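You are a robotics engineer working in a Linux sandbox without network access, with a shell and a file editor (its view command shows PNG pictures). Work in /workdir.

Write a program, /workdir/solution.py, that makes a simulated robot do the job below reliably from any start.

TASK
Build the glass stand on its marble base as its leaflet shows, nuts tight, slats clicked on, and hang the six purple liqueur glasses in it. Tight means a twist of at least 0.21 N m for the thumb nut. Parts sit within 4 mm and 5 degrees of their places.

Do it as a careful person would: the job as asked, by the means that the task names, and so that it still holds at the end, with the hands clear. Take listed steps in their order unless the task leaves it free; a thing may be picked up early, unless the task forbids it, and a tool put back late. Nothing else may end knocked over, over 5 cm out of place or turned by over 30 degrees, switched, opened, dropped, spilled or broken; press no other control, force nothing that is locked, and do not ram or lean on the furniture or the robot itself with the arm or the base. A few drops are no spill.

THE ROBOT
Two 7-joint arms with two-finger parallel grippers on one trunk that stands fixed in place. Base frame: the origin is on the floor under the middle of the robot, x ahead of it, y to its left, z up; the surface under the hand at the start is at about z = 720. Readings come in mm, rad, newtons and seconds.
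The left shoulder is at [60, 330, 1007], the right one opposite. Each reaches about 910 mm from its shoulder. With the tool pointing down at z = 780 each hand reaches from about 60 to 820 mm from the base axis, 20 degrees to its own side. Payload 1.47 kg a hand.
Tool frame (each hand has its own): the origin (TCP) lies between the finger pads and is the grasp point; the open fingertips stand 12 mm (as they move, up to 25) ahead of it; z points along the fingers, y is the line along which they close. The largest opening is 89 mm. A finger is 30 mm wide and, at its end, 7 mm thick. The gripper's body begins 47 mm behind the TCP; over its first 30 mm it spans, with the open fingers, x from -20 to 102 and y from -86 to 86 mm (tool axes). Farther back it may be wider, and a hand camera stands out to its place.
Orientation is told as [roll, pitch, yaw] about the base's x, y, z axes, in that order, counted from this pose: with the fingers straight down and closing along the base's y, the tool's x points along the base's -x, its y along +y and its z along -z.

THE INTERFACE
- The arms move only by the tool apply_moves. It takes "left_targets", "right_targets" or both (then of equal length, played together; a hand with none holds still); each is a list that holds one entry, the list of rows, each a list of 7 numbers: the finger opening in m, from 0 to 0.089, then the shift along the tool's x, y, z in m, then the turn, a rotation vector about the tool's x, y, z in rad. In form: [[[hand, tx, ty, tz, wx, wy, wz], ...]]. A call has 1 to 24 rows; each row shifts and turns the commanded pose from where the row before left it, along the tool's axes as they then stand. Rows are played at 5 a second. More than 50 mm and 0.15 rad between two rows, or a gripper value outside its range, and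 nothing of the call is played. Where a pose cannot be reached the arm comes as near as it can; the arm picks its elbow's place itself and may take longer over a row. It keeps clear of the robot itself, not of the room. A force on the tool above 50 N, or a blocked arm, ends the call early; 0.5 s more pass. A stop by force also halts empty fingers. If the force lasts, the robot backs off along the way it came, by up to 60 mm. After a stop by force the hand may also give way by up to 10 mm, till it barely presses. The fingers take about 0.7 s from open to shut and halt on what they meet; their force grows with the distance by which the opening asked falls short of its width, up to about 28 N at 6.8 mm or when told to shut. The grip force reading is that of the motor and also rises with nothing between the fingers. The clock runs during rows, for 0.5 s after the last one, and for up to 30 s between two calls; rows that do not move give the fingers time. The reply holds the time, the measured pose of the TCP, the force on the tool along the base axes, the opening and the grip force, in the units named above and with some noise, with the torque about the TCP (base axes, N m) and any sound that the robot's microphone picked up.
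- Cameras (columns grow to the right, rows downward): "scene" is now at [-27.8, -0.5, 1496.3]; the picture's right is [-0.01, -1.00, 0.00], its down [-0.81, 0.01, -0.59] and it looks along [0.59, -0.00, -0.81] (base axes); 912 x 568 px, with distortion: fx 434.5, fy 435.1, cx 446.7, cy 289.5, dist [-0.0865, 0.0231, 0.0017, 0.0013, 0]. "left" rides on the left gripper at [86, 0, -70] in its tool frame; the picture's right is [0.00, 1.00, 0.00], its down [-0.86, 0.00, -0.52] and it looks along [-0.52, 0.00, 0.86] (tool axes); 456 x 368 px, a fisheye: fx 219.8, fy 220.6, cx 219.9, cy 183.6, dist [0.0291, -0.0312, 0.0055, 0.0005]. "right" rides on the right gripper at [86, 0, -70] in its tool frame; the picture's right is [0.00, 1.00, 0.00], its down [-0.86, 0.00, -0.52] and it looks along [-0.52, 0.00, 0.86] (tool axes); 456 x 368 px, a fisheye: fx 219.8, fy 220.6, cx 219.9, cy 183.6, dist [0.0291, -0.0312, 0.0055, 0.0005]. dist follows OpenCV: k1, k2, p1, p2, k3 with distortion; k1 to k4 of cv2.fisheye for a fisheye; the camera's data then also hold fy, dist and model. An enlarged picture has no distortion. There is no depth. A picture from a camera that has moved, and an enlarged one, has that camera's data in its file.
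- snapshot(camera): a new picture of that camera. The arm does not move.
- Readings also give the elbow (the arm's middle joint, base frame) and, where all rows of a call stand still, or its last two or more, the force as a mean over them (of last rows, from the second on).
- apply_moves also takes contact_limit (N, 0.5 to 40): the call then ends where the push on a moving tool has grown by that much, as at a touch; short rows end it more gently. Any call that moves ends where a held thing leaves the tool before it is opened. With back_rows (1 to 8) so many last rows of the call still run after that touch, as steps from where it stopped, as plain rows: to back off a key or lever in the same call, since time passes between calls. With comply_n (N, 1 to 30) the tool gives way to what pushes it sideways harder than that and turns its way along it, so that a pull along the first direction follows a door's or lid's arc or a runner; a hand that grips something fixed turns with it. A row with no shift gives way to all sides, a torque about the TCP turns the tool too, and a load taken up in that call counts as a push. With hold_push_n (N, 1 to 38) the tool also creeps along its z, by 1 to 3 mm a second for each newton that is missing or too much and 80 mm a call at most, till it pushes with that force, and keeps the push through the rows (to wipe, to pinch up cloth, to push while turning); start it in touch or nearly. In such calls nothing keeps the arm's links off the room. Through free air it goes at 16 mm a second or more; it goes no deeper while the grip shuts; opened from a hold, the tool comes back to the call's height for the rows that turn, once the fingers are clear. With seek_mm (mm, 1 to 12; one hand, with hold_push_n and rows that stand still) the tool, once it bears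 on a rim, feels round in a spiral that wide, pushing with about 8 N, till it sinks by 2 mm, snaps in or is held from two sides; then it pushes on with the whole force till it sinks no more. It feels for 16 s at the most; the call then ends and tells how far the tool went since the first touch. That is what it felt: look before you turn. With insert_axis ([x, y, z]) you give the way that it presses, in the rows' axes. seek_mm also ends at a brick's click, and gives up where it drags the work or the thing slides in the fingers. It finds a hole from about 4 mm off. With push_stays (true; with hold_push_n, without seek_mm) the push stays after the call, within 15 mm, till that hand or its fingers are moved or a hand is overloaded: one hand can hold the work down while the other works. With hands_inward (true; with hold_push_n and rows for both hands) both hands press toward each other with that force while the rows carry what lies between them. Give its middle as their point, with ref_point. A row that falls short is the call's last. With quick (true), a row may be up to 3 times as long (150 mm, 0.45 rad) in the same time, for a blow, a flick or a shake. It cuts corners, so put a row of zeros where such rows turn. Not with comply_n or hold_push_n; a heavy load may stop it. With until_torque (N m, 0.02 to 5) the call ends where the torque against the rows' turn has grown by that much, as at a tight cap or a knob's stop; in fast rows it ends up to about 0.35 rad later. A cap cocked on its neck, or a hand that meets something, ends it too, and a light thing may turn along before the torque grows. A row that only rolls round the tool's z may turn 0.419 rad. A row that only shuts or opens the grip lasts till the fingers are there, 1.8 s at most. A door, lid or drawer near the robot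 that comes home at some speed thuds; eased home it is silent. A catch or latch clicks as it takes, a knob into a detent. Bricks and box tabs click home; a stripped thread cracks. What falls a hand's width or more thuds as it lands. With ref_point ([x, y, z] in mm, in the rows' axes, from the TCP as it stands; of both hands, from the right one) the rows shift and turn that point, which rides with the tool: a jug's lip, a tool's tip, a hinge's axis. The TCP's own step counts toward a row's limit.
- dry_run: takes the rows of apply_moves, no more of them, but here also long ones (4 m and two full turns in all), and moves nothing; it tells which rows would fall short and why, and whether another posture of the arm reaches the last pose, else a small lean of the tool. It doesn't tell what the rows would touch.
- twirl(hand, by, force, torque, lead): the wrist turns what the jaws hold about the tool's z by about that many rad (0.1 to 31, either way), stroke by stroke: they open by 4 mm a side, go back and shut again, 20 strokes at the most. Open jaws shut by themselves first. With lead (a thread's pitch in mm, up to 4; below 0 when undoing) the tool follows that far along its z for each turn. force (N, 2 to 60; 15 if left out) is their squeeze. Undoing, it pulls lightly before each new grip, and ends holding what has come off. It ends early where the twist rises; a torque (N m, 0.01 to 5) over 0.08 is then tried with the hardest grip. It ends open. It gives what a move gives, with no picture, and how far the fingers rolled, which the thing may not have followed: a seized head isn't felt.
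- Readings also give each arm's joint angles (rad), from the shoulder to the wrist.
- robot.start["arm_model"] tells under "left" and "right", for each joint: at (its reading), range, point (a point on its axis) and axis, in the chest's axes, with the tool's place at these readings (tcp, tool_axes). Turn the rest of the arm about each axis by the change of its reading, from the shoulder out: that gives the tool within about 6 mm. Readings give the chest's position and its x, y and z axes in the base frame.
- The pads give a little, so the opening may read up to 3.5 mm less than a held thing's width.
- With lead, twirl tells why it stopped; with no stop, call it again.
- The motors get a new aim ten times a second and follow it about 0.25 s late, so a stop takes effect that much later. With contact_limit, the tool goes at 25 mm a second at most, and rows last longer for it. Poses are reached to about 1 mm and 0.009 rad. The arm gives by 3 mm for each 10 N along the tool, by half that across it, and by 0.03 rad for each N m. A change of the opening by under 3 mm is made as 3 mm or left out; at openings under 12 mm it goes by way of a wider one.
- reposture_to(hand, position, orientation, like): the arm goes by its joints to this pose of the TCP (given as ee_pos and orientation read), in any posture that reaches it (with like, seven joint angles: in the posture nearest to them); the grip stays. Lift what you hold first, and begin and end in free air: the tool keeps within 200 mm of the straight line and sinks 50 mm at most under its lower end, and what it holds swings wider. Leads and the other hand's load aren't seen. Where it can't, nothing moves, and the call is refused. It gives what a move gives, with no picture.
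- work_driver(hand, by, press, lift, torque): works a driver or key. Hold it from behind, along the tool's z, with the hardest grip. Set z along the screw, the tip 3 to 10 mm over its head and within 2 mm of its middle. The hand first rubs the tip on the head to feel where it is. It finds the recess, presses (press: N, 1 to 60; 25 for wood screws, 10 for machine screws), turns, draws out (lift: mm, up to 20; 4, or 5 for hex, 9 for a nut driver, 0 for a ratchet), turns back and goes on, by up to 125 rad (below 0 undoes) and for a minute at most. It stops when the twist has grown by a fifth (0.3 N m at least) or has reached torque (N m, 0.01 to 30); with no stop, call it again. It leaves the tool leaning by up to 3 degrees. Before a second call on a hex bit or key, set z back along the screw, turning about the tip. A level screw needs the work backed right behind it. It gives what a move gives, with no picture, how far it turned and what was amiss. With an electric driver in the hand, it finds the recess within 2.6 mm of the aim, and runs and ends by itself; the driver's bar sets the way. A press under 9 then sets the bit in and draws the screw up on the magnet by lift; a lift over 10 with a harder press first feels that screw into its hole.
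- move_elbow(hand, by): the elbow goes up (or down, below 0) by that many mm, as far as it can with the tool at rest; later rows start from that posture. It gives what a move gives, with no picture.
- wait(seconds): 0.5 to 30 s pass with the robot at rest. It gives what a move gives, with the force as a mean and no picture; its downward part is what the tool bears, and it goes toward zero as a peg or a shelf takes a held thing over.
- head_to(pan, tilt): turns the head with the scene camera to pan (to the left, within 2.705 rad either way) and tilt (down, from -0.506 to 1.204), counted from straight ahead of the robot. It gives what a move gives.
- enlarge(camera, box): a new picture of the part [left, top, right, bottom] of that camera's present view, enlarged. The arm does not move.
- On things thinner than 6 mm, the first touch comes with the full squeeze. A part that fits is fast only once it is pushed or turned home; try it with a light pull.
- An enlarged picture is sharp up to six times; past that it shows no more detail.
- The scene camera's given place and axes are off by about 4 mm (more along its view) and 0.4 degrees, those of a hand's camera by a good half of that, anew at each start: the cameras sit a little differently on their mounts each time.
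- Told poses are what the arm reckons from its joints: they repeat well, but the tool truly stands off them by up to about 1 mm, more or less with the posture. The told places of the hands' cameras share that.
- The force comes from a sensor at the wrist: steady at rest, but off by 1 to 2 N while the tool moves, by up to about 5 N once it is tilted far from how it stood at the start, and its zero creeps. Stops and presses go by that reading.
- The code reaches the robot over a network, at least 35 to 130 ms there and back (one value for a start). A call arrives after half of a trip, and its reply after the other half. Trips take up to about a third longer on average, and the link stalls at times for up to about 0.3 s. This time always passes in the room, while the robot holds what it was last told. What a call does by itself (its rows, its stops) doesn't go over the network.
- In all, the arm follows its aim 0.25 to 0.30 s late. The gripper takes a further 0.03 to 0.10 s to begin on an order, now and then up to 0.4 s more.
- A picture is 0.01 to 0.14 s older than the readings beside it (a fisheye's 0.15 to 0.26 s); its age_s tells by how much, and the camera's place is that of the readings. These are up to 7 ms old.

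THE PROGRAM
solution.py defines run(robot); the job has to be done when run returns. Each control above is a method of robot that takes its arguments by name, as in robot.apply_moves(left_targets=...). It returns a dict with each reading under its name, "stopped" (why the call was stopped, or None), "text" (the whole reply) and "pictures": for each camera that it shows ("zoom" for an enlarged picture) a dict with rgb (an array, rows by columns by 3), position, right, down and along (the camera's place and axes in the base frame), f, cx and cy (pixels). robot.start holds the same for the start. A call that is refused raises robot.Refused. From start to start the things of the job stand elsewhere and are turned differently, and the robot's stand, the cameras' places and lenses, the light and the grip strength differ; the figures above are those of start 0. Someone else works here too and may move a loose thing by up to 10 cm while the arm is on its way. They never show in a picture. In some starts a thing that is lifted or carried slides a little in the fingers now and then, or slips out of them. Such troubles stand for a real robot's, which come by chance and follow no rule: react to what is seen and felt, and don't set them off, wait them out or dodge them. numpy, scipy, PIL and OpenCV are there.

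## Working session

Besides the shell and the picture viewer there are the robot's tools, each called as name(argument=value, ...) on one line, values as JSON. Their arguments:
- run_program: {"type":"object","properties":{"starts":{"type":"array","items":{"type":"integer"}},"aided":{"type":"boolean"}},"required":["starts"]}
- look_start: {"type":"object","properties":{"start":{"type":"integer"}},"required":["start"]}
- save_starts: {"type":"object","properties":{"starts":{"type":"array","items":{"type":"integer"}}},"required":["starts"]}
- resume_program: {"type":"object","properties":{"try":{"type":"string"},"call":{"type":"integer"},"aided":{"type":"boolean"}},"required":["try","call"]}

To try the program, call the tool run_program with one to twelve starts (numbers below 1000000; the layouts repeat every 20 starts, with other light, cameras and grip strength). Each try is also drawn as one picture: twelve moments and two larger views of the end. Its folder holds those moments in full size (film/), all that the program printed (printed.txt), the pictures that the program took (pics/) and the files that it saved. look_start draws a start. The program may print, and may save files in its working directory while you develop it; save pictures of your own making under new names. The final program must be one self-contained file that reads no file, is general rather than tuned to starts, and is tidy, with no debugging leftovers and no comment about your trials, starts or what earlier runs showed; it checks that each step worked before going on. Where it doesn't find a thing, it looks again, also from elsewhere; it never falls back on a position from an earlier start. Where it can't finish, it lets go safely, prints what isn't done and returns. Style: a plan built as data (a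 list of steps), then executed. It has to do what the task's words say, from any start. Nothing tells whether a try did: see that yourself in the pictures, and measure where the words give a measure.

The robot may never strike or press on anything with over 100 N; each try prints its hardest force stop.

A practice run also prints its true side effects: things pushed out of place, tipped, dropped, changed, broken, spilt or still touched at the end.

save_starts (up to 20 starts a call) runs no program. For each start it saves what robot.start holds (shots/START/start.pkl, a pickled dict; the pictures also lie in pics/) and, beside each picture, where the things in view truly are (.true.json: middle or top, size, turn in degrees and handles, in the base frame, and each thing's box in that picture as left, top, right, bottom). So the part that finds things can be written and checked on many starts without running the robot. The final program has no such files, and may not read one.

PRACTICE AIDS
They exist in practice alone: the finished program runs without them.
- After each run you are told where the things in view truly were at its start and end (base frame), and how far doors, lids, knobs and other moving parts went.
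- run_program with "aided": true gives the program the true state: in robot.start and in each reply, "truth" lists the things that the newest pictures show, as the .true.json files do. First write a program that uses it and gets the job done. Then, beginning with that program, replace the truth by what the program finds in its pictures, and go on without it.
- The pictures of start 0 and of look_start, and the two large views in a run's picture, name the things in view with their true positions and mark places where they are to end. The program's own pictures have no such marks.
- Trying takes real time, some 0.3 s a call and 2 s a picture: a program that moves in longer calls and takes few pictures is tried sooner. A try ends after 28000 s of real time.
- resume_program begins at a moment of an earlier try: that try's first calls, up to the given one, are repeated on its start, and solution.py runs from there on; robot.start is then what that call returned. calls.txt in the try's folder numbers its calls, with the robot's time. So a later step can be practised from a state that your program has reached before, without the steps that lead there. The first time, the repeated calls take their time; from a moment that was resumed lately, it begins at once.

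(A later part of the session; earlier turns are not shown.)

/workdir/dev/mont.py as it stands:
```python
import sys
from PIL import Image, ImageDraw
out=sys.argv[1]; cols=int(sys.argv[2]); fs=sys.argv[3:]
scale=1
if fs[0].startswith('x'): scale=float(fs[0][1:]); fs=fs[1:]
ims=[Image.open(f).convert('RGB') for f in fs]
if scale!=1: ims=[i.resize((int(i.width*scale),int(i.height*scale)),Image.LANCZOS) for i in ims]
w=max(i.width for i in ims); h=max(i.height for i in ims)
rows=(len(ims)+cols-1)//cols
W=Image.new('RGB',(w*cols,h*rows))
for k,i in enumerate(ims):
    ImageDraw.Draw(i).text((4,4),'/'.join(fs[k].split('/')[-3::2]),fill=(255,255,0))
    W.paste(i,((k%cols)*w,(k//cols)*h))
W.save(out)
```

```bash
cd /workdir; grep -v "^   update" runs/019_start29/log.txt | cut -c1-215 | sed -n 141,400p | grep -v "^   hold\|grasped True"
```

```text
      #457 twirl {'by': 12.0, 'lead': 1.25, 'torque': 0.3} [359.9, 9.8, 910.2] F [0.0, 0.8, 1.3] w 0.0 | the jaws are shut, and hold nothing | stops so far: 1, the hardest at 52 N fingers rolled: 0.0 strokes: 0 stop
      #458 apply_moves {} [359.9, 10.5, 909.9] F [-3.0, 1.3, 11.4] w 0.0 |  | stops so far: 1, the hardest at 52 N
      #459 apply_moves {} [360.0, 9.8, 909.6] F [-6.4, 2.2, 21.9] w 0.0 |  | stops so far: 1, the hardest at 52 N
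      #460 apply_moves {} [360.0, 10.0, 909.6] F [-7.4, 2.3, 29.7] w 0.0 |  | stops so far: 1, the hardest at 52 N
      #461 apply_moves {} [360.0, 10.3, 909.6] F [-10.0, 2.3, 37.7] w 0.0 |  | stops so far: 1, the hardest at 52 N
      #462 twirl {'by': 12.0, 'lead': 1.25, 'torque': 0.3} [356.0, 15.8, 911.0] F [1.7, -0.1, 3.2] w 0.0 | the jaws are shut, and hold nothing | stops so far: 1, the hardest at 52 N fingers rolled: 0.0 strokes: 0 st
      #463 apply_moves {} [358.7, 10.7, 909.8] F [-4.4, 2.1, 15.2] w 0.0 |  | stops so far: 1, the hardest at 52 N
      #464 apply_moves {} [358.8, 10.5, 909.7] F [-9.0, 2.7, 24.5] w 0.0 |  | stops so far: 1, the hardest at 52 N
      #465 apply_moves {} [359.1, 10.0, 909.7] F [-13.9, 4.3, 35.4] w 0.0 |  | stops so far: 1, the hardest at 52 N
      #466 apply_moves {} [359.1, 10.0, 909.6] F [-16.7, 4.8, 44.0] w 0.0 |  | stops so far: 1, the hardest at 52 N
      #467 twirl {'by': 12.0, 'lead': 1.25, 'torque': 0.3} [355.4, 17.1, 910.8] F [0.3, 0.3, 1.1] w 0.0 | the jaws are shut, and hold nothing | stops so far: 1, the hardest at 52 N fingers rolled: 0.0 strokes: 0 sto
      #468 apply_moves {} [355.0, 17.3, 945.8] F [-0.1, 0.6, 0.7] w 0.0 |  | stops so far: 1, the hardest at 52 N
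Trying to tighten the near nut: the nut has not come down tight.
      #469 apply_moves {} [330.0, 480.2, 1030.8] F [0.2, 0.5, 0.9] w 0.0 |  | stops so far: 1, the hardest at 52 N
   locate True (477.7 11.3 720.0 | 0.000 0.000 -0.003) -> (477.8 14.0 720.0 | 0.000 0.000 -0.009) q0.94 d[103]
      #473 apply_moves {} [421.2, 15.0, 938.5] F [0.1, 0.5, 0.6] w 0.0 |  | stops so far: 1, the hardest at 52 N
      #474 apply_moves {} [421.2, 14.0, 937.6] F [0.2, 0.5, 0.9] w 0.0 |  | stops so far: 1, the hardest at 52 N
   locate True (477.8 14.0 720.0 | 0.000 0.000 -0.009) -> (477.3 14.4 720.0 | 0.000 0.000 0.004) q0.88 d[104]
      #476 apply_moves {} [358.6, 14.7, 930.0] F [-0.2, 0.9, 1.0] w 0.0 |  | stops so far: 1, the hardest at 52 N
      #477 apply_moves {} [358.6, 14.5, 930.0] F [0.1, 0.7, 0.7] w 38.1 |  | stops so far: 1, the hardest at 52 N
      #478 apply_moves {'contact_limit': 5.0} [359.4, 14.4, 904.2] F [0.1, 0.7, 1.0] w 38.1 |  | stops so far: 1, the hardest at 52 N
      #479 twirl {'by': 12.0, 'lead': 1.25, 'torque': 0.3} [359.6, 14.3, 906.0] F [0.5, 0.7, 1.0] w 65.6 | the twist at the wrist rose to the torque asked for | stops so far: 1, the hardest at 52 N fingers rolled: 2
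      #480 apply_moves {} [359.5, 14.2, 904.0] F [0.5, 0.6, 1.1] w 65.6 |  | stops so far: 1, the hardest at 52 N
      #481 twirl {'by': 12.0, 'lead': 1.25, 'torque': 0.3} [359.4, 14.4, 904.9] F [0.0, 0.7, 0.9] w 42.3 | the twist at the wrist rose to the torque asked for | stops so far: 1, the hardest at 52 N fingers rolled: 0
      #482 apply_moves {} [359.5, 14.6, 940.0] F [0.3, 0.9, 1.1] w 42.3 |  | stops so far: 1, the hardest at 52 N
      #483 apply_moves {} [359.6, 14.5, 939.8] F [0.3, 0.8, 0.9] w 42.3 |  | stops so far: 1, the hardest at 52 N
   measure (359.3 14.0 870.0 | 0.000 0.000 0.004) -> (358.8 13.7 870.6 | 0.001 -0.001 -0.239) q1.00 d[108]
STEP 10 click on slat 1  call 484 t 1113 real 1321
      #485 apply_moves {} [331.0, 479.5, 1029.5] F [0.4, 0.7, 1.1] w 42.3 |  | stops so far: 1, the hardest at 52 N
      #486 apply_moves {} [438.9, -192.2, 928.6] F [-0.2, -0.3, 0.4] w 37.2 |  | stops so far: 1, the hardest at 52 N
      #487 apply_moves {} [438.9, -192.2, 928.5] F [0.0, -0.2, 0.4] w 37.2 |  | stops so far: 1, the hardest at 52 N
   grasp right slat (440.2 -192.9 720.0 | 0.000 0.000 3.001) tool (440.2 -192.9 752.8 | 0.000 0.000 -0.140) room 27.4 play 9 wrist 0.49
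      #489 apply_moves {} [440.1, -193.3, 930.6] F [0.0, -0.2, 0.4] w 37.6 |  | stops so far: 1, the hardest at 52 N
      #490 apply_moves {} [440.3, -193.1, 930.5] F [0.2, -0.2, 0.3] w 33.7 |  | stops so far: 1, the hardest at 52 N
      #491 apply_moves {'contact_limit': 5.0} [440.6, -193.1, 779.8] F [0.1, -0.2, 0.5] w 33.2 |  | stops so far: 1, the hardest at 52 N
      #492 apply_moves {} [440.6, -193.1, 780.0] F [0.2, -0.2, 0.5] w 33.2 |  | stops so far: 1, the hardest at 52 N
      #494 apply_moves {} [440.8, -192.8, 781.0] F [0.1, -0.1, 0.3] w 33.7 |  | stops so far: 1, the hardest at 52 N
      #495 apply_moves {'contact_limit': 5.0} [440.5, -193.6, 752.6] F [0.2, -0.2, 0.3] w 33.7 |  | stops so far: 1, the hardest at 52 N
      #496 apply_moves {} [440.2, -192.8, 752.3] F [0.0, -0.2, 0.4] w 33.7 |  | stops so far: 1, the hardest at 52 N
      #497 apply_moves {} [441.0, -193.7, 753.5] F [0.0, -0.2, 0.2] w 33.7 |  | stops so far: 1, the hardest at 52 N
      #498 apply_moves {} [440.3, -192.6, 752.6] F [0.1, -0.2, 0.2] w 33.2 |  | stops so far: 1, the hardest at 52 N
      #499 apply_moves {} [440.2, -193.6, 752.6] F [0.0, -0.3, 0.3] w 33.7 |  | stops so far: 1, the hardest at 52 N
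      #500 apply_moves {} [440.3, -193.7, 752.6] F [0.0, -0.4, 0.3] w 24.0 |  | stops so far: 1, the hardest at 52 N
      #501 apply_moves {} [440.2, -193.5, 782.9] F [0.2, -0.3, -0.2] w 24.0 |  | stops so far: 1, the hardest at 52 N
      #502 apply_moves {} [440.3, -193.5, 782.6] F [0.1, -0.2, -0.1] w 24.0 |  | stops so far: 1, the hardest at 52 N
      #504 apply_moves {} [440.2, -194.3, 937.5] F [0.1, -0.1, -0.2] w 24.0 |  | stops so far: 1, the hardest at 52 N
      #505 apply_moves {} [555.5, 15.0, 937.3] F [0.2, -0.5, -0.1] w 24.0 |  | stops so far: 1, the hardest at 52 N
      #506 apply_moves {} [555.2, 15.0, 937.0] F [-0.1, -0.4, 0.0] w 24.0 |  | stops so far: 1, the hardest at 52 N
   locate True (477.3 14.4 720.0 | 0.000 0.000 0.004) -> (476.4 13.8 720.0 | 0.000 0.000 0.010) q0.93 d[112]
      #508 apply_moves {'contact_limit': 3} [555.1, 15.0, 927.4] F [0.1, -0.3, 0.0] w 24.0 |  | stops so far: 1, the hardest at 52 N
      #509 apply_moves {} [554.8, 15.1, 927.5] F [-0.1, -0.2, -0.1] w 24.0 |  | stops so far: 1, the hardest at 52 N
   aim  (476.4 13.8 720.0 | 0.000 0.000 0.010) -> (476.5 13.6 720.0 | 0.000 0.000 0.011) q0.91 d[114]
      #511 apply_moves {} [555.2, 14.2, 919.4] F [0.0, -0.3, -0.2] w 24.0 |  | stops so far: 1, the hardest at 52 N
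      #512 apply_moves {} [555.2, 15.4, 919.9] F [0.1, -0.3, -0.2] w 24.0 |  | stops so far: 1, the hardest at 52 N
      #513 apply_moves {} [554.1, 14.2, 919.5] F [0.2, -0.5, 0.0] w 24.0 |  | stops so far: 1, the hardest at 52 N
      #514 apply_moves {} [555.2, 15.2, 919.4] F [0.2, -0.3, 0.0] w 24.0 |  | stops so far: 1, the hardest at 52 N
      #515 apply_moves {} [555.2, 14.5, 920.4] F [0.1, -0.3, 0.1] w 24.0 |  | stops so far: 1, the hardest at 52 N
      #516 apply_moves {} [554.7, 14.9, 918.9] F [0.1, -0.1, -0.1] w 24.0 |  | stops so far: 1, the hardest at 52 N
      #517 apply_moves {} [554.5, 14.9, 919.7] F [0.1, -0.1, -0.1] w 24.0 |  | stops so far: 1, the hardest at 52 N
      #518 apply_moves {} [554.6, 15.0, 919.6] F [0.0, -0.2, 0.0] w 24.0 |  | stops so far: 1, the hardest at 52 N
      #519 apply_moves {'contact_limit': 4} [555.3, 15.1, 903.6] F [-0.1, -0.1, 0.6] w 24.0 | stopped in row 7 (right hand): the force on the tool changed by as much as was asked; the commanded pose now l | stops so
      #520 apply_moves {'hold_push_n': 12} [555.6, 15.6, 903.5] F [-2.0, -1.7, 11.2] w 24.0 |  | stops so far: 1, the hardest at 52 N
      #521 apply_moves {'hold_push_n': 20} [555.1, 16.1, 902.5] F [-3.7, -3.4, 20.0] w 24.0 |  | heard: snap stops so far: 1, the hardest at 52 N
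   seated  (555.1 16.1 902.5 | -0.002 -0.000 0.012) home (554.9 14.8 901.6 | -0.003 0.006 0.012)
      #522 apply_moves {} [555.0, 15.7, 902.6] F [0.1, -0.3, 0.3] w 32.8 |  | stops so far: 1, the hardest at 52 N
      #523 apply_moves {} [555.1, 15.5, 934.4] F [0.2, -0.4, 0.2] w 32.8 |  | stops so far: 1, the hardest at 52 N
      #524 apply_moves {} [555.2, 15.2, 934.1] F [0.3, -0.2, 0.1] w 32.8 |  | stops so far: 1, the hardest at 52 N
   measure (554.5 14.5 870.0 | 0.000 0.000 0.011) -> (554.5 15.0 870.8 | 0.003 -0.003 0.013) q0.92 d[115]
STEP 11 click on slat 2  call 525 t 1166 real 1370
      #526 apply_moves {} [590.9, -188.8, 929.5] F [0.2, -0.2, 0.1] w 32.8 |  | stops so far: 1, the hardest at 52 N
      #527 apply_moves {} [590.8, -188.5, 929.5] F [0.2, -0.3, 0.2] w 32.8 |  | stops so far: 1, the hardest at 52 N
   grasp right slat (593.0 -188.4 720.0 | 0.000 0.000 0.073) tool (593.0 -188.4 752.8 | 0.000 0.000 -3.069) room 34.5 play 9 wrist 3.33
      #529 apply_moves {} [592.8, -188.4, 930.3] F [0.2, -0.3, 0.1] w 32.8 |  | stops so far: 1, the hardest at 52 N
      #530 apply_moves {} [592.8, -188.6, 930.5] F [0.1, -0.3, 0.2] w 32.8 |  | stops so far: 1, the hardest at 52 N
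      #531 apply_moves {'contact_limit': 5.0} [593.2, -188.9, 780.2] F [0.1, -0.2, 0.3] w 32.8 |  | stops so far: 1, the hardest at 52 N
      #532 apply_moves {} [593.4, -188.9, 780.6] F [0.1, -0.2, 0.5] w 32.8 |  | stops so far: 1, the hardest at 52 N
      #534 apply_moves {'contact_limit': 5.0} [592.0, -189.4, 751.8] F [0.3, -0.1, 0.2] w 32.8 |  | stops so far: 1, the hardest at 52 N
      #535 apply_moves {} [593.7, -188.5, 753.0] F [0.3, -0.2, 0.1] w 32.8 |  | stops so far: 1, the hardest at 52 N
      #536 apply_moves {} [592.8, -188.7, 753.0] F [0.3, -0.5, 0.5] w 32.8 |  | stops so far: 1, the hardest at 52 N
      #537 apply_moves {} [592.8, -188.8, 753.0] F [0.3, -0.3, 0.4] w 24.0 |  | stops so far: 1, the hardest at 52 N
      #538 apply_moves {} [591.6, -188.3, 783.3] F [0.3, -0.1, -0.1] w 24.0 |  | stops so far: 1, the hardest at 52 N
      #539 apply_moves {} [591.7, -188.5, 783.1] F [0.3, -0.1, -0.2] w 24.0 |  | stops so far: 1, the hardest at 52 N
      #541 apply_moves {} [591.7, -189.9, 938.1] F [0.3, -0.4, -0.1] w 24.0 |  | stops so far: 1, the hardest at 52 N
      #542 apply_moves {} [502.3, 14.8, 937.6] F [0.2, -0.3, 0.0] w 24.0 |  | stops so far: 1, the hardest at 52 N
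      #543 apply_moves {} [502.3, 14.0, 937.5] F [0.3, -0.1, 0.1] w 24.0 |  | stops so far: 1, the hardest at 52 N
   locate True (476.5 13.6 720.0 | 0.000 0.000 0.011) -> (476.8 13.7 720.0 | 0.000 0.000 0.011) q0.86 d[119]
      #545 apply_moves {'contact_limit': 3} [502.6, 14.6, 928.5] F [0.6, -0.3, -0.1] w 24.0 |  | stops so far: 1, the hardest at 52 N
      #546 apply_moves {} [502.9, 14.5, 929.0] F [0.3, -0.2, -0.1] w 24.0 |  | stops so far: 1, the hardest at 52 N
   aim  (476.8 13.7 720.0 | 0.000 0.000 0.011) -> (476.4 13.8 720.0 | 0.000 0.000 0.012) q0.92 d[121]
      #548 apply_moves {} [503.6, 13.7, 920.2] F [0.4, -0.1, -0.2] w 24.0 |  | stops so far: 1, the hardest at 52 N
      #549 apply_moves {} [504.1, 14.8, 920.1] F [0.3, 0.1, -0.2] w 24.0 |  | stops so far: 1, the hardest at 52 N
      #550 apply_moves {} [503.6, 13.8, 921.2] F [0.4, -0.2, -0.1] w 24.0 |  | stops so far: 1, the hardest at 52 N
      #551 apply_moves {} [503.8, 14.7, 919.8] F [0.3, -0.3, -0.1] w 24.0 |  | stops so far: 1, the hardest at 52 N
      #552 apply_moves {} [502.5, 14.0, 921.0] F [0.4, -0.4, 0.0] w 24.0 |  | stops so far: 1, the hardest at 52 N
      #553 apply_moves {} [504.2, 13.7, 919.8] F [0.4, -0.4, -0.1] w 24.0 |  | stops so far: 1, the hardest at 52 N
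      #554 apply_moves {} [504.3, 14.9, 920.7] F [0.1, -0.2, -0.1] w 24.0 |  | stops so far: 1, the hardest at 52 N
      #555 apply_moves {} [502.7, 13.7, 920.9] F [0.2, -0.2, -0.2] w 24.0 |  | stops so far: 1, the hardest at 52 N
      #556 apply_moves {'contact_limit': 4} [503.7, 15.0, 905.0] F [0.0, -0.6, 1.3] w 24.0 | stopped in row 8 (right hand): the force on the tool changed by as much as was asked; the commanded pose now l | stops so 
      #557 apply_moves {'hold_push_n': 12} [503.9, 15.6, 904.2] F [-1.6, -2.4, 11.9] w 24.0 |  | stops so far: 1, the hardest at 52 N
      #558 apply_moves {'hold_push_n': 20} [504.1, 16.5, 903.9] F [-2.7, -3.6, 19.7] w 24.0 |  | stops so far: 1, the hardest at 52 N
      #559 apply_moves {'hold_push_n': 29} [503.5, 17.0, 902.3] F [-4.0, -5.6, 28.2] w 24.0 |  | heard: snap stops so far: 1, the hardest at 52 N
   seated  (503.5 17.0 902.3 | -0.002 0.007 0.011) home (503.6 14.2 902.5 | -0.005 0.017 0.010)
      #560 apply_moves {} [503.4, 16.0, 902.1] F [0.4, -0.1, 0.3] w 33.2 |  | stops so far: 1, the hardest at 52 N
      #561 apply_moves {} [503.5, 14.9, 930.0] F [0.3, -0.2, 0.2] w 33.2 |  | stops so far: 1, the hardest at 52 N
      #562 apply_moves {} [503.6, 14.9, 929.8] F [0.3, -0.4, 0.2] w 33.2 |  | stops so far: 1, the hardest at 52 N
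   measure (502.4 14.1 870.0 | 0.000 0.000 0.012) -> (502.8 14.0 870.9 | 0.003 -0.004 0.012) q0.91 d[122]
STEP 12 click on slat 3  call 563 t 1219 real 1427
      #564 apply_moves {} [508.3, -192.9, 930.3] F [0.1, 0.0, 0.3] w 33.2 |  | stops so far: 1, the hardest at 52 N
      #565 apply_moves {} [508.4, -201.3, 930.2] F [0.3, -0.2, 0.3] w 33.2 |  | stops so far: 1, the hardest at 52 N
      #566 apply_moves {} [508.3, -201.3, 930.2] F [0.3, 0.0, 0.2] w 33.2 |  | stops so far: 1, the hardest at 52 N
   grasp right slat (508.1 -201.4 720.0 | 0.000 0.000 0.000) tool (508.1 -201.4 752.8 | 0.000 0.000 -3.141) room 67.6 play 9 wrist 3.42
      #568 apply_moves {} [508.2, -201.6, 930.1] F [0.4, -0.2, 0.3] w 33.2 |  | stops so far: 1, the hardest at 52 N
      #569 apply_moves {} [508.2, -201.3, 930.2] F [0.3, -0.2, 0.3] w 33.2 |  | stops so far: 1, the hardest at 52 N
      #570 apply_moves {'contact_limit': 5.0} [508.4, -201.3, 780.5] F [0.1, -0.2, 0.2] w 33.2 |  | stops so far: 1, the hardest at 52 N
      #571 apply_moves {} [508.3, -201.4, 780.7] F [0.2, -0.3, 0.3] w 33.2 |  | stops so far: 1, the hardest at 52 N
      #573 apply_moves {'contact_limit': 5.0} [507.5, -202.3, 752.5] F [0.2, -0.3, 0.4] w 33.2 |  | stops so far: 1, the hardest at 52 N
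      #574 apply_moves {} [508.0, -202.1, 753.1] F [0.2, -0.1, 0.3] w 33.2 |  | stops so far: 1, the hardest at 52 N
      #575 apply_moves {} [508.0, -202.1, 753.1] F [0.2, -0.2, 0.3] w 33.2 |  | stops so far: 1, the hardest at 52 N
      #576 apply_moves {} [508.0, -202.2, 753.1] F [0.2, -0.2, 0.4] w 24.0 |  | stops so far: 1, the hardest at 52 N
      #577 apply_moves {} [508.4, -201.6, 783.4] F [0.3, -0.3, -0.2] w 24.0 |  | stops so far: 1, the hardest at 52 N
      #578 apply_moves {} [508.4, -201.7, 783.1] F [0.2, -0.4, -0.1] w 24.0 |  | stops so far: 1, the hardest at 52 N
      #580 apply_moves {} [507.7, -202.1, 937.4] F [0.2, -0.3, 0.0] w 24.0 |  | stops so far: 1, the hardest at 52 N
      #581 apply_moves {} [450.2, 13.0, 937.1] F [0.3, -0.2, 0.0] w 24.0 |  | stops so far: 1, the hardest at 52 N
      #582 apply_moves {} [450.2, 12.9, 937.1] F [0.3, -0.1, -0.2] w 24.0 |  | stops so far: 1, the hardest at 52 N
   locate True (476.4 13.8 720.0 | 0.000 0.000 0.012) -> (478.0 13.6 720.0 | 0.000 0.000 0.010) q0.82 d[126]
      #584 apply_moves {'contact_limit': 3} [451.7, 13.7, 928.0] F [-0.1, -0.3, -0.4] w 24.0 |  | stops so far: 1, the hardest at 52 N
      #585 apply_moves {} [451.8, 13.5, 928.0] F [0.0, -0.2, 0.0] w 24.0 |  | stops so far: 1, the hardest at 52 N
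   aim  (478.0 13.6 720.0 | 0.000 0.000 0.010) -> (476.2 13.7 720.0 | 0.000 0.000 0.011) q0.91 d[128]
      #587 apply_moves {} [450.7, 13.9, 920.9] F [0.3, -0.3, 0.1] w 24.0 |  | stops so far: 1, the hardest at 52 N
      #588 apply_moves {} [450.5, 13.8, 920.7] F [0.3, -0.4, 0.1] w 24.0 |  | stops so far: 1, the hardest at 52 N
      #589 apply_moves {} [450.5, 13.6, 919.4] F [0.4, -0.3, 0.0] w 24.0 |  | stops so far: 1, the hardest at 52 N
      #590 apply_moves {} [450.7, 13.7, 920.3] F [0.3, -0.4, 0.0] w 24.0 |  | stops so far: 1, the hardest at 52 N
      #591 apply_moves {'contact_limit': 4} [450.7, 13.2, 904.3] F [0.4, -0.6, 1.0] w 24.0 | stopped in row 8 (right hand): the force on the tool changed by as much as was asked; the commanded pose now l | stops so 
      #592 apply_moves {'hold_push_n': 12} [451.1, 14.4, 904.2] F [-1.1, -2.1, 11.2] w 24.0 |  | stops so far: 1, the hardest at 52 N
      #593 apply_moves {'hold_push_n': 20} [451.0, 15.3, 903.6] F [-0.9, -3.4, 19.4] w 24.0 |  | stops so far: 1, the hardest at 52 N
      #594 apply_moves {'hold_push_n': 29} [450.7, 16.4, 902.3] F [-4.1, -5.5, 28.7] w 24.0 |  | heard: snap stops so far: 1, the hardest at 52 N
   seated  (450.7 16.4 902.3 | 0.000 -0.003 0.009) home (450.5 13.6 902.3 | -0.004 0.005 0.009)
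      #595 apply_moves {} [450.9, 15.9, 902.6] F [0.2, -0.3, 0.3] w 32.8 |  | stops so far: 1, the hardest at 52 N
      #596 apply_moves {} [450.0, 13.8, 930.9] F [0.3, -0.3, 0.0] w 32.8 |  | stops so far: 1, the hardest at 52 N
      #597 apply_moves {} [449.9, 13.9, 930.5] F [0.2, -0.1, 0.1] w 32.8 |  | stops so far: 1, the hardest at 52 N
   measure (450.2 13.4 870.0 | 0.000 0.000 0.011) -> (450.7 13.4 870.7 | 0.003 -0.003 0.008) q0.94 d[129]
STEP 13 click on slat 4  call 598 t 1269 real 1480
      #599 apply_moves {} [348.0, -215.3, 929.8] F [0.4, -0.1, 0.6] w 32.8 |  | stops so far: 1, the hardest at 52 N
      #600 apply_moves {} [348.3, -215.2, 929.9] F [0.4, -0.3, 0.3] w 32.8 |  | stops so far: 1, the hardest at 52 N
   grasp right slat (347.7 -214.3 720.0 | 0.000 0.000 0.400) tool (347.7 -214.3 752.8 | 0.000 0.000 -2.741) room 67.6 play 9 wrist 3.12
      #602 apply_moves {} [348.2, -215.2, 929.8] F [0.4, -0.3, 0.4] w 32.8 |  | stops so far: 1, the hardest at 52 N
      #603 apply_moves {} [348.2, -215.2, 929.9] F [0.4, -0.3, 0.3] w 32.8 |  | stops so far: 1, the hardest at 52 N
      #604 apply_moves {'contact_limit': 5.0} [346.4, -213.5, 780.7] F [0.2, -0.5, 0.5] w 32.8 |  | stops so far: 1, the hardest at 52 N
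      #605 apply_moves {} [346.4, -213.5, 780.8] F [0.3, -0.4, 0.5] w 32.8 |  | stops so far: 1, the hardest at 52 N
      #607 apply_moves {} [347.4, -214.6, 780.8] F [0.3, -0.3, 0.5] w 32.8 |  | stops so far: 1, the hardest at 52 N
      #608 apply_moves {} [347.4, -214.7, 780.8] F [0.4, -0.3, 0.2] w 32.8 |  | stops so far: 1, the hardest at 52 N
      #609 apply_moves {'contact_limit': 5.0} [347.7, -214.8, 753.5] F [0.2, -0.4, 0.3] w 32.8 |  | stops so far: 1, the hardest at 52 N
      #610 apply_moves {} [347.2, -214.6, 752.3] F [0.3, -0.5, 0.4] w 32.8 |  | stops so far: 1, the hardest at 52 N
      #611 apply_moves {} [347.3, -214.5, 752.4] F [0.1, -0.6, 1.3] w 24.0 |  | stops so far: 1, the hardest at 52 N
      #612 apply_moves {} [347.1, -214.7, 782.8] F [0.3, -0.4, 0.0] w 24.0 |  | stops so far: 1, the hardest at 52 N
      #613 apply_moves {} [347.0, -214.8, 782.4] F [0.4, -0.5, 0.0] w 24.0 |  | stops so far: 1, the hardest at 52 N
      #615 apply_moves {} [347.3, -214.5, 936.9] F [0.1, -0.3, 0.0] w 24.0 |  | stops so far: 1, the hardest at 52 N
      #616 apply_moves {} [399.1, 13.1, 935.4] F [0.5, -0.6, 0.2] w 24.0 |  | stops so far: 1, the hardest at 52 N
      #617 apply_moves {} [398.3, 13.2, 935.4] F [0.4, -0.4, 0.2] w 24.0 |  | stops so far: 1, the hardest at 52 N
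   locate True (476.2 13.7 720.0 | 0.000 0.000 0.011) -> (477.1 13.8 720.0 | 0.000 0.000 0.007) q0.78 d[133]
      #619 apply_moves {'contact_limit': 3} [400.6, 13.3, 927.1] F [0.2, -0.3, 0.2] w 24.0 |  | stops so far: 1, the hardest at 52 N
      #620 apply_moves {} [400.6, 13.3, 927.3] F [0.3, -0.2, 0.3] w 24.0 |  | stops so far: 1, the hardest at 52 N
   aim  (477.1 13.8 720.0 | 0.000 0.000 0.007) -> (476.6 13.2 720.0 | 0.000 0.000 0.008) q0.88 d[135]
      #622 apply_moves {} [398.7, 12.2, 920.0] F [0.5, -0.3, 0.2] w 24.0 |  | stops so far: 1, the hardest at 52 N
      #623 apply_moves {} [399.5, 13.1, 918.7] F [0.3, -0.3, 0.2] w 24.0 |  | stops so far: 1, the hardest at 52 N
      #624 apply_moves {} [399.6, 12.9, 919.3] F [0.3, -0.4, 0.2] w 24.0 |  | stops so far: 1, the hardest at 52 N
      #625 apply_moves {} [399.7, 13.0, 919.2] F [0.2, -0.3, 0.2] w 24.0 |  | stops so far: 1, the hardest at 52 N
      #626 apply_moves {} [399.2, 12.6, 919.4] F [0.3, -0.3, 0.1] w 24.0 |  | stops so far: 1, the hardest at 52 N
      #627 apply_moves {} [399.1, 12.6, 919.3] F [0.2, -0.2, 0.1] w 24.0 |  | stops so far: 1, the hardest at 52 N
      #628 apply_moves {} [399.6, 13.0, 919.3] F [0.4, -0.4, 0.1] w 24.0 |  | stops so far: 1, the hardest at 52 N
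      #629 apply_moves {} [399.1, 13.0, 919.2] F [0.2, -0.3, 0.1] w 24.0 |  | stops so far: 1, the hardest at 52 N
      #630 apply_moves {'contact_limit': 4} [399.2, 12.9, 903.4] F [0.3, -0.3, 1.3] w 24.0 | stopped in row 7 (right hand): the force on the tool changed by as much as was asked; the commanded pose now l | stops so 
      #631 apply_moves {'hold_push_n': 12} [399.6, 14.0, 902.8] F [-1.0, -2.4, 12.5] w 24.0 |  | stops so far: 1, the hardest at 52 N
      #632 apply_moves {'hold_push_n': 20} [399.6, 14.2, 902.1] F [-2.5, -4.0, 20.4] w 24.0 |  | heard: snap stops so far: 1, the hardest at 52 N
   seated  (399.6 14.2 902.1 | -0.004 0.003 0.009) home (399.4 12.8 901.3 | -0.004 0.008 0.007)
      #633 apply_moves {} [399.6, 13.9, 902.2] F [0.3, -0.3, 0.5] w 33.2 |  | stops so far: 1, the hardest at 52 N
      #634 apply_moves {} [399.8, 12.7, 937.3] F [0.4, -0.3, 0.5] w 33.2 |  | stops so far: 1, the hardest at 52 N
      #635 apply_moves {} [399.6, 12.8, 937.2] F [0.4, -0.1, 0.3] w 33.2 |  | stops so far: 1, the hardest at 52 N
   measure (398.6 12.6 870.0 | 0.000 0.000 0.008) -> (398.7 12.8 870.7 | 0.003 -0.002 0.009) q0.92 d[136]
STEP 14 hang glass 1 on the right  call 636 t 1321 real 1533
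      #637 apply_moves {} [328.4, -479.7, 1030.5] F [0.4, -0.2, 0.7] w 33.2 |  | stops so far: 1, the hardest at 52 N
      #638 apply_moves {} [465.4, 148.3, 930.9] F [0.5, 0.7, 1.2] w 42.3 |  | stops so far: 1, the hardest at 52 N
      #639 apply_moves {} [465.1, 147.0, 930.7] F [0.5, 0.7, 1.3] w 42.3 |  | stops so far: 1, the hardest at 52 N
   grasp left glass (465.9 146.0 720.0 | 0.000 0.000 -0.000) tool (465.9 146.0 845.2 | 0.000 0.000 1.309) room 18.2 play 9 wrist 1.73
      #641 apply_moves {} [466.4, 146.0, 929.3] F [0.6, 0.7, 1.5] w 42.3 |  | stops so far: 1, the hardest at 52 N
      #642 apply_moves {} [466.5, 146.0, 929.2] F [0.6, 0.8, 1.5] w 45.6 |  | stops so far: 1, the hardest at 52 N
      #643 apply_moves {'contact_limit': 5.0} [465.1, 145.7, 869.0] F [0.6, 0.6, 1.7] w 45.6 |  | stops so far: 1, the hardest at 52 N
      #644 apply_moves {} [465.5, 145.7, 869.4] F [0.5, 0.7, 1.7] w 45.6 |  | stops so far: 1, the hardest at 52 N
      #646 apply_moves {} [465.2, 147.0, 869.6] F [0.5, 0.6, 1.6] w 45.6 |  | stops so far: 1, the hardest at 52 N
      #647 apply_moves {'contact_limit': 5.0} [465.9, 146.6, 844.8] F [0.6, 1.0, 1.8] w 45.6 |  | stops so far: 1, the hardest at 52 N
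      #648 apply_moves {} [465.7, 146.7, 844.7] F [0.7, 0.8, 1.6] w 35.5 |  | stops so far: 1, the hardest at 52 N
      #649 apply_moves {} [466.2, 146.9, 874.8] F [0.5, 0.7, 1.2] w 35.5 |  | stops so far: 1, the hardest at 52 N
      #650 apply_moves {} [466.3, 146.7, 875.0] F [0.5, 0.5, 1.3] w 35.5 |  | stops so far: 1, the hardest at 52 N
      #652 apply_moves {} [466.4, 146.9, 1030.6] F [0.6, 0.9, 1.6] w 35.5 |  | stops so far: 1, the hardest at 52 N
      #653 apply_moves {} [528.9, -80.9, 1029.3] F [0.3, 0.7, 1.3] w 35.5 |  | stops so far: 1, the hardest at 52 N
      #654 apply_moves {} [528.5, -81.4, 1028.9] F [0.4, 0.8, 1.4] w 35.5 |  | stops so far: 1, the hardest at 52 N
   locate True (476.6 13.2 720.0 | 0.000 0.000 0.008) -> (477.1 15.9 720.0 | 0.000 0.000 0.008) q0.56 d[140]
      #656 apply_moves {'contact_limit': 3} [528.4, -78.3, 906.8] F [0.6, 0.7, 1.4] w 35.5 |  | stops so far: 1, the hardest at 52 N
      #657 apply_moves {} [528.5, -78.3, 907.2] F [0.5, 0.6, 1.3] w 35.5 |  | stops so far: 1, the hardest at 52 N
   aim  (477.1 15.9 720.0 | 0.000 0.000 0.008) -> (478.1 17.2 720.0 | 0.000 0.000 0.008) q0.58 d[142]
      #659 apply_moves {} [531.3, -77.8, 905.2] F [0.5, 0.8, 1.1] w 35.5 |  | stops so far: 1, the hardest at 52 N
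      #660 apply_moves {} [530.1, -76.4, 906.4] F [0.8, 0.8, 1.1] w 35.5 |  | stops so far: 1, the hardest at 52 N
      #661 apply_moves {} [530.5, -77.6, 905.5] F [0.7, 0.6, 1.2] w 35.5 |  | stops so far: 1, the hardest at 52 N
      #662 apply_moves {} [530.0, -76.4, 906.1] F [0.6, 0.7, 1.3] w 35.5 |  | stops so far: 1, the hardest at 52 N
      #663 apply_moves {'contact_limit': 3} [530.2, -31.0, 905.5] F [0.7, 0.7, 1.3] w 35.5 |  | stops so far: 1, the hardest at 52 N
      #664 apply_moves {} [530.4, -31.4, 906.7] F [0.5, 0.6, 1.3] w 35.5 |  | stops so far: 1, the hardest at 52 N
      #665 apply_moves {} [530.2, -31.5, 905.6] F [0.5, 0.8, 1.2] w 35.5 |  | stops so far: 1, the hardest at 52 N
      #666 apply_moves {} [529.9, -30.6, 905.9] F [0.6, 0.8, 1.2] w 35.5 |  | stops so far: 1, the hardest at 52 N
      #667 apply_moves {} [529.9, -30.7, 906.2] F [0.7, 0.8, 1.2] w 35.5 |  | stops so far: 1, the hardest at 52 N
      #668 apply_moves {'contact_limit': 4} [530.1, -31.3, 902.2] F [0.8, 1.2, 1.7] w 35.5 | stopped in row 5 (left hand): the force on the tool changed by as much as was asked; the commanded pose now li | stops so 
      #669 apply_moves {} [529.9, -31.1, 906.1] F [0.6, 0.9, 1.5] w 35.5 |  | stops so far: 1, the hardest at 52 N
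      #670 apply_moves {} [529.9, -76.9, 904.9] F [0.6, 1.0, 1.1] w 35.5 |  | stops so far: 1, the hardest at 52 N
   seated it does not go in (529.9 -76.9 904.9 | -0.001 -0.007 -0.255) home (530.0 -31.1 893.9 | 0.001 -0.006 -0.252)
Trying to hang glass 1 on the right: it does not go in.
      #671 apply_moves {} [530.1, -77.0, 1029.5] F [0.3, 0.9, 1.0] w 35.5 |  | stops so far: 1, the hardest at 52 N
      #672 apply_moves {} [327.3, 479.1, 1032.2] F [0.9, 0.8, 1.2] w 35.5 |  | stops so far: 1, the hardest at 52 N
   locate True (478.1 17.2 720.0 | 0.000 0.000 0.008) -> (477.7 14.7 720.0 | 0.000 0.000 0.005) q0.93 d[143]
      #676 apply_moves {} [419.1, 13.9, 1030.4] F [0.7, 0.9, 1.5] w 35.5 |  | stops so far: 1, the hardest at 52 N
      #677 apply_moves {} [418.7, 14.2, 1030.3] F [0.7, 1.0, 1.2] w 35.5 |  | stops so far: 1, the hardest at 52 N
   locate True (477.7 14.7 720.0 | 0.000 0.000 0.005) -> (477.1 15.5 720.0 | 0.000 0.000 0.006) q0.91 d[144]
      #679 apply_moves {} [528.5, -78.6, 1030.9] F [0.7, 0.9, 1.3] w 35.5 |  | stops so far: 1, the hardest at 52 N
      #680 apply_moves {} [528.7, -78.6, 1030.9] F [0.7, 0.9, 1.3] w 35.5 |  | stops so far: 1, the hardest at 52 N
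   locate True (477.1 15.5 720.0 | 0.000 0.000 0.006) -> (477.0 16.2 720.0 | 0.000 0.000 0.008) q0.54 d[149]
      #682 apply_moves {'contact_limit': 3} [530.1, -77.5, 905.1] F [0.5, 0.8, 1.3] w 35.5 |  | stops so far: 1, the hardest at 52 N
      #683 apply_moves {} [530.1, -77.7, 905.6] F [0.4, 0.9, 1.2] w 35.5 |  | stops so far: 1, the hardest at 52 N
   aim  (477.0 16.2 720.0 | 0.000 0.000 0.008) -> (477.9 17.4 720.0 | 0.000 0.000 0.008) q0.56 d[151]
      #685 apply_moves {} [531.3, -76.9, 905.5] F [0.3, 0.8, 1.4] w 35.5 |  | stops so far: 1, the hardest at 52 N
      #686 apply_moves {} [530.3, -77.0, 905.4] F [0.4, 1.0, 1.4] w 35.5 |  | stops so far: 1, the hardest at 52 N
      #687 apply_moves {} [530.0, -76.6, 906.4] F [0.4, 0.7, 1.4] w 35.5 |  | stops so far: 1, the hardest at 52 N
      #688 apply_moves {} [530.2, -76.6, 906.2] F [0.3, 0.6, 1.3] w 35.5 |  | stops so far: 1, the hardest at 52 N
      #689 apply_moves {'contact_limit': 3} [531.0, -31.3, 905.6] F [0.6, 0.7, 1.5] w 35.5 |  | stops so far: 1, the hardest at 52 N
      #690 apply_moves {} [529.9, -30.6, 905.6] F [0.8, 0.6, 1.2] w 35.5 |  | stops so far: 1, the hardest at 52 N
      #691 apply_moves {} [530.0, -31.2, 907.1] F [0.6, 0.7, 1.3] w 35.5 |  | stops so far: 1, the hardest at 52 N
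      #692 apply_moves {} [529.8, -30.9, 905.4] F [0.4, 0.5, 1.4] w 35.5 |  | stops so far: 1, the hardest at 52 N
      #693 apply_moves {} [530.9, -30.8, 906.6] F [0.5, 0.7, 1.2] w 35.5 |  | stops so far: 1, the hardest at 52 N
      #694 apply_moves {'contact_limit': 4} [530.3, -31.4, 901.9] F [0.4, 0.6, 2.1] w 35.5 | stopped in row 4 (left hand): the force on the tool changed by as much as was asked; the commanded pose now li | stops so 
      #695 apply_moves {} [530.0, -30.2, 905.7] F [0.6, 0.6, 1.3] w 35.5 |  | stops so far: 1, the hardest at 52 N
      #696 apply_moves {} [530.7, -77.0, 906.1] F [0.4, 0.7, 1.3] w 35.5 |  | stops so far: 1, the hardest at 52 N
```

```bash
cd /workdir; R=runs/019_start29; python dev/mont.py view/a.png 3 $R/d039_aim.jpg $R/d044_locate.jpg $R/d046_aim.jpg $R/d102_aim.jpg runs/019_start28/pics/061_zoom.png runs/019_start28/pics/075_zoom.png
```

```text
(no output)
```

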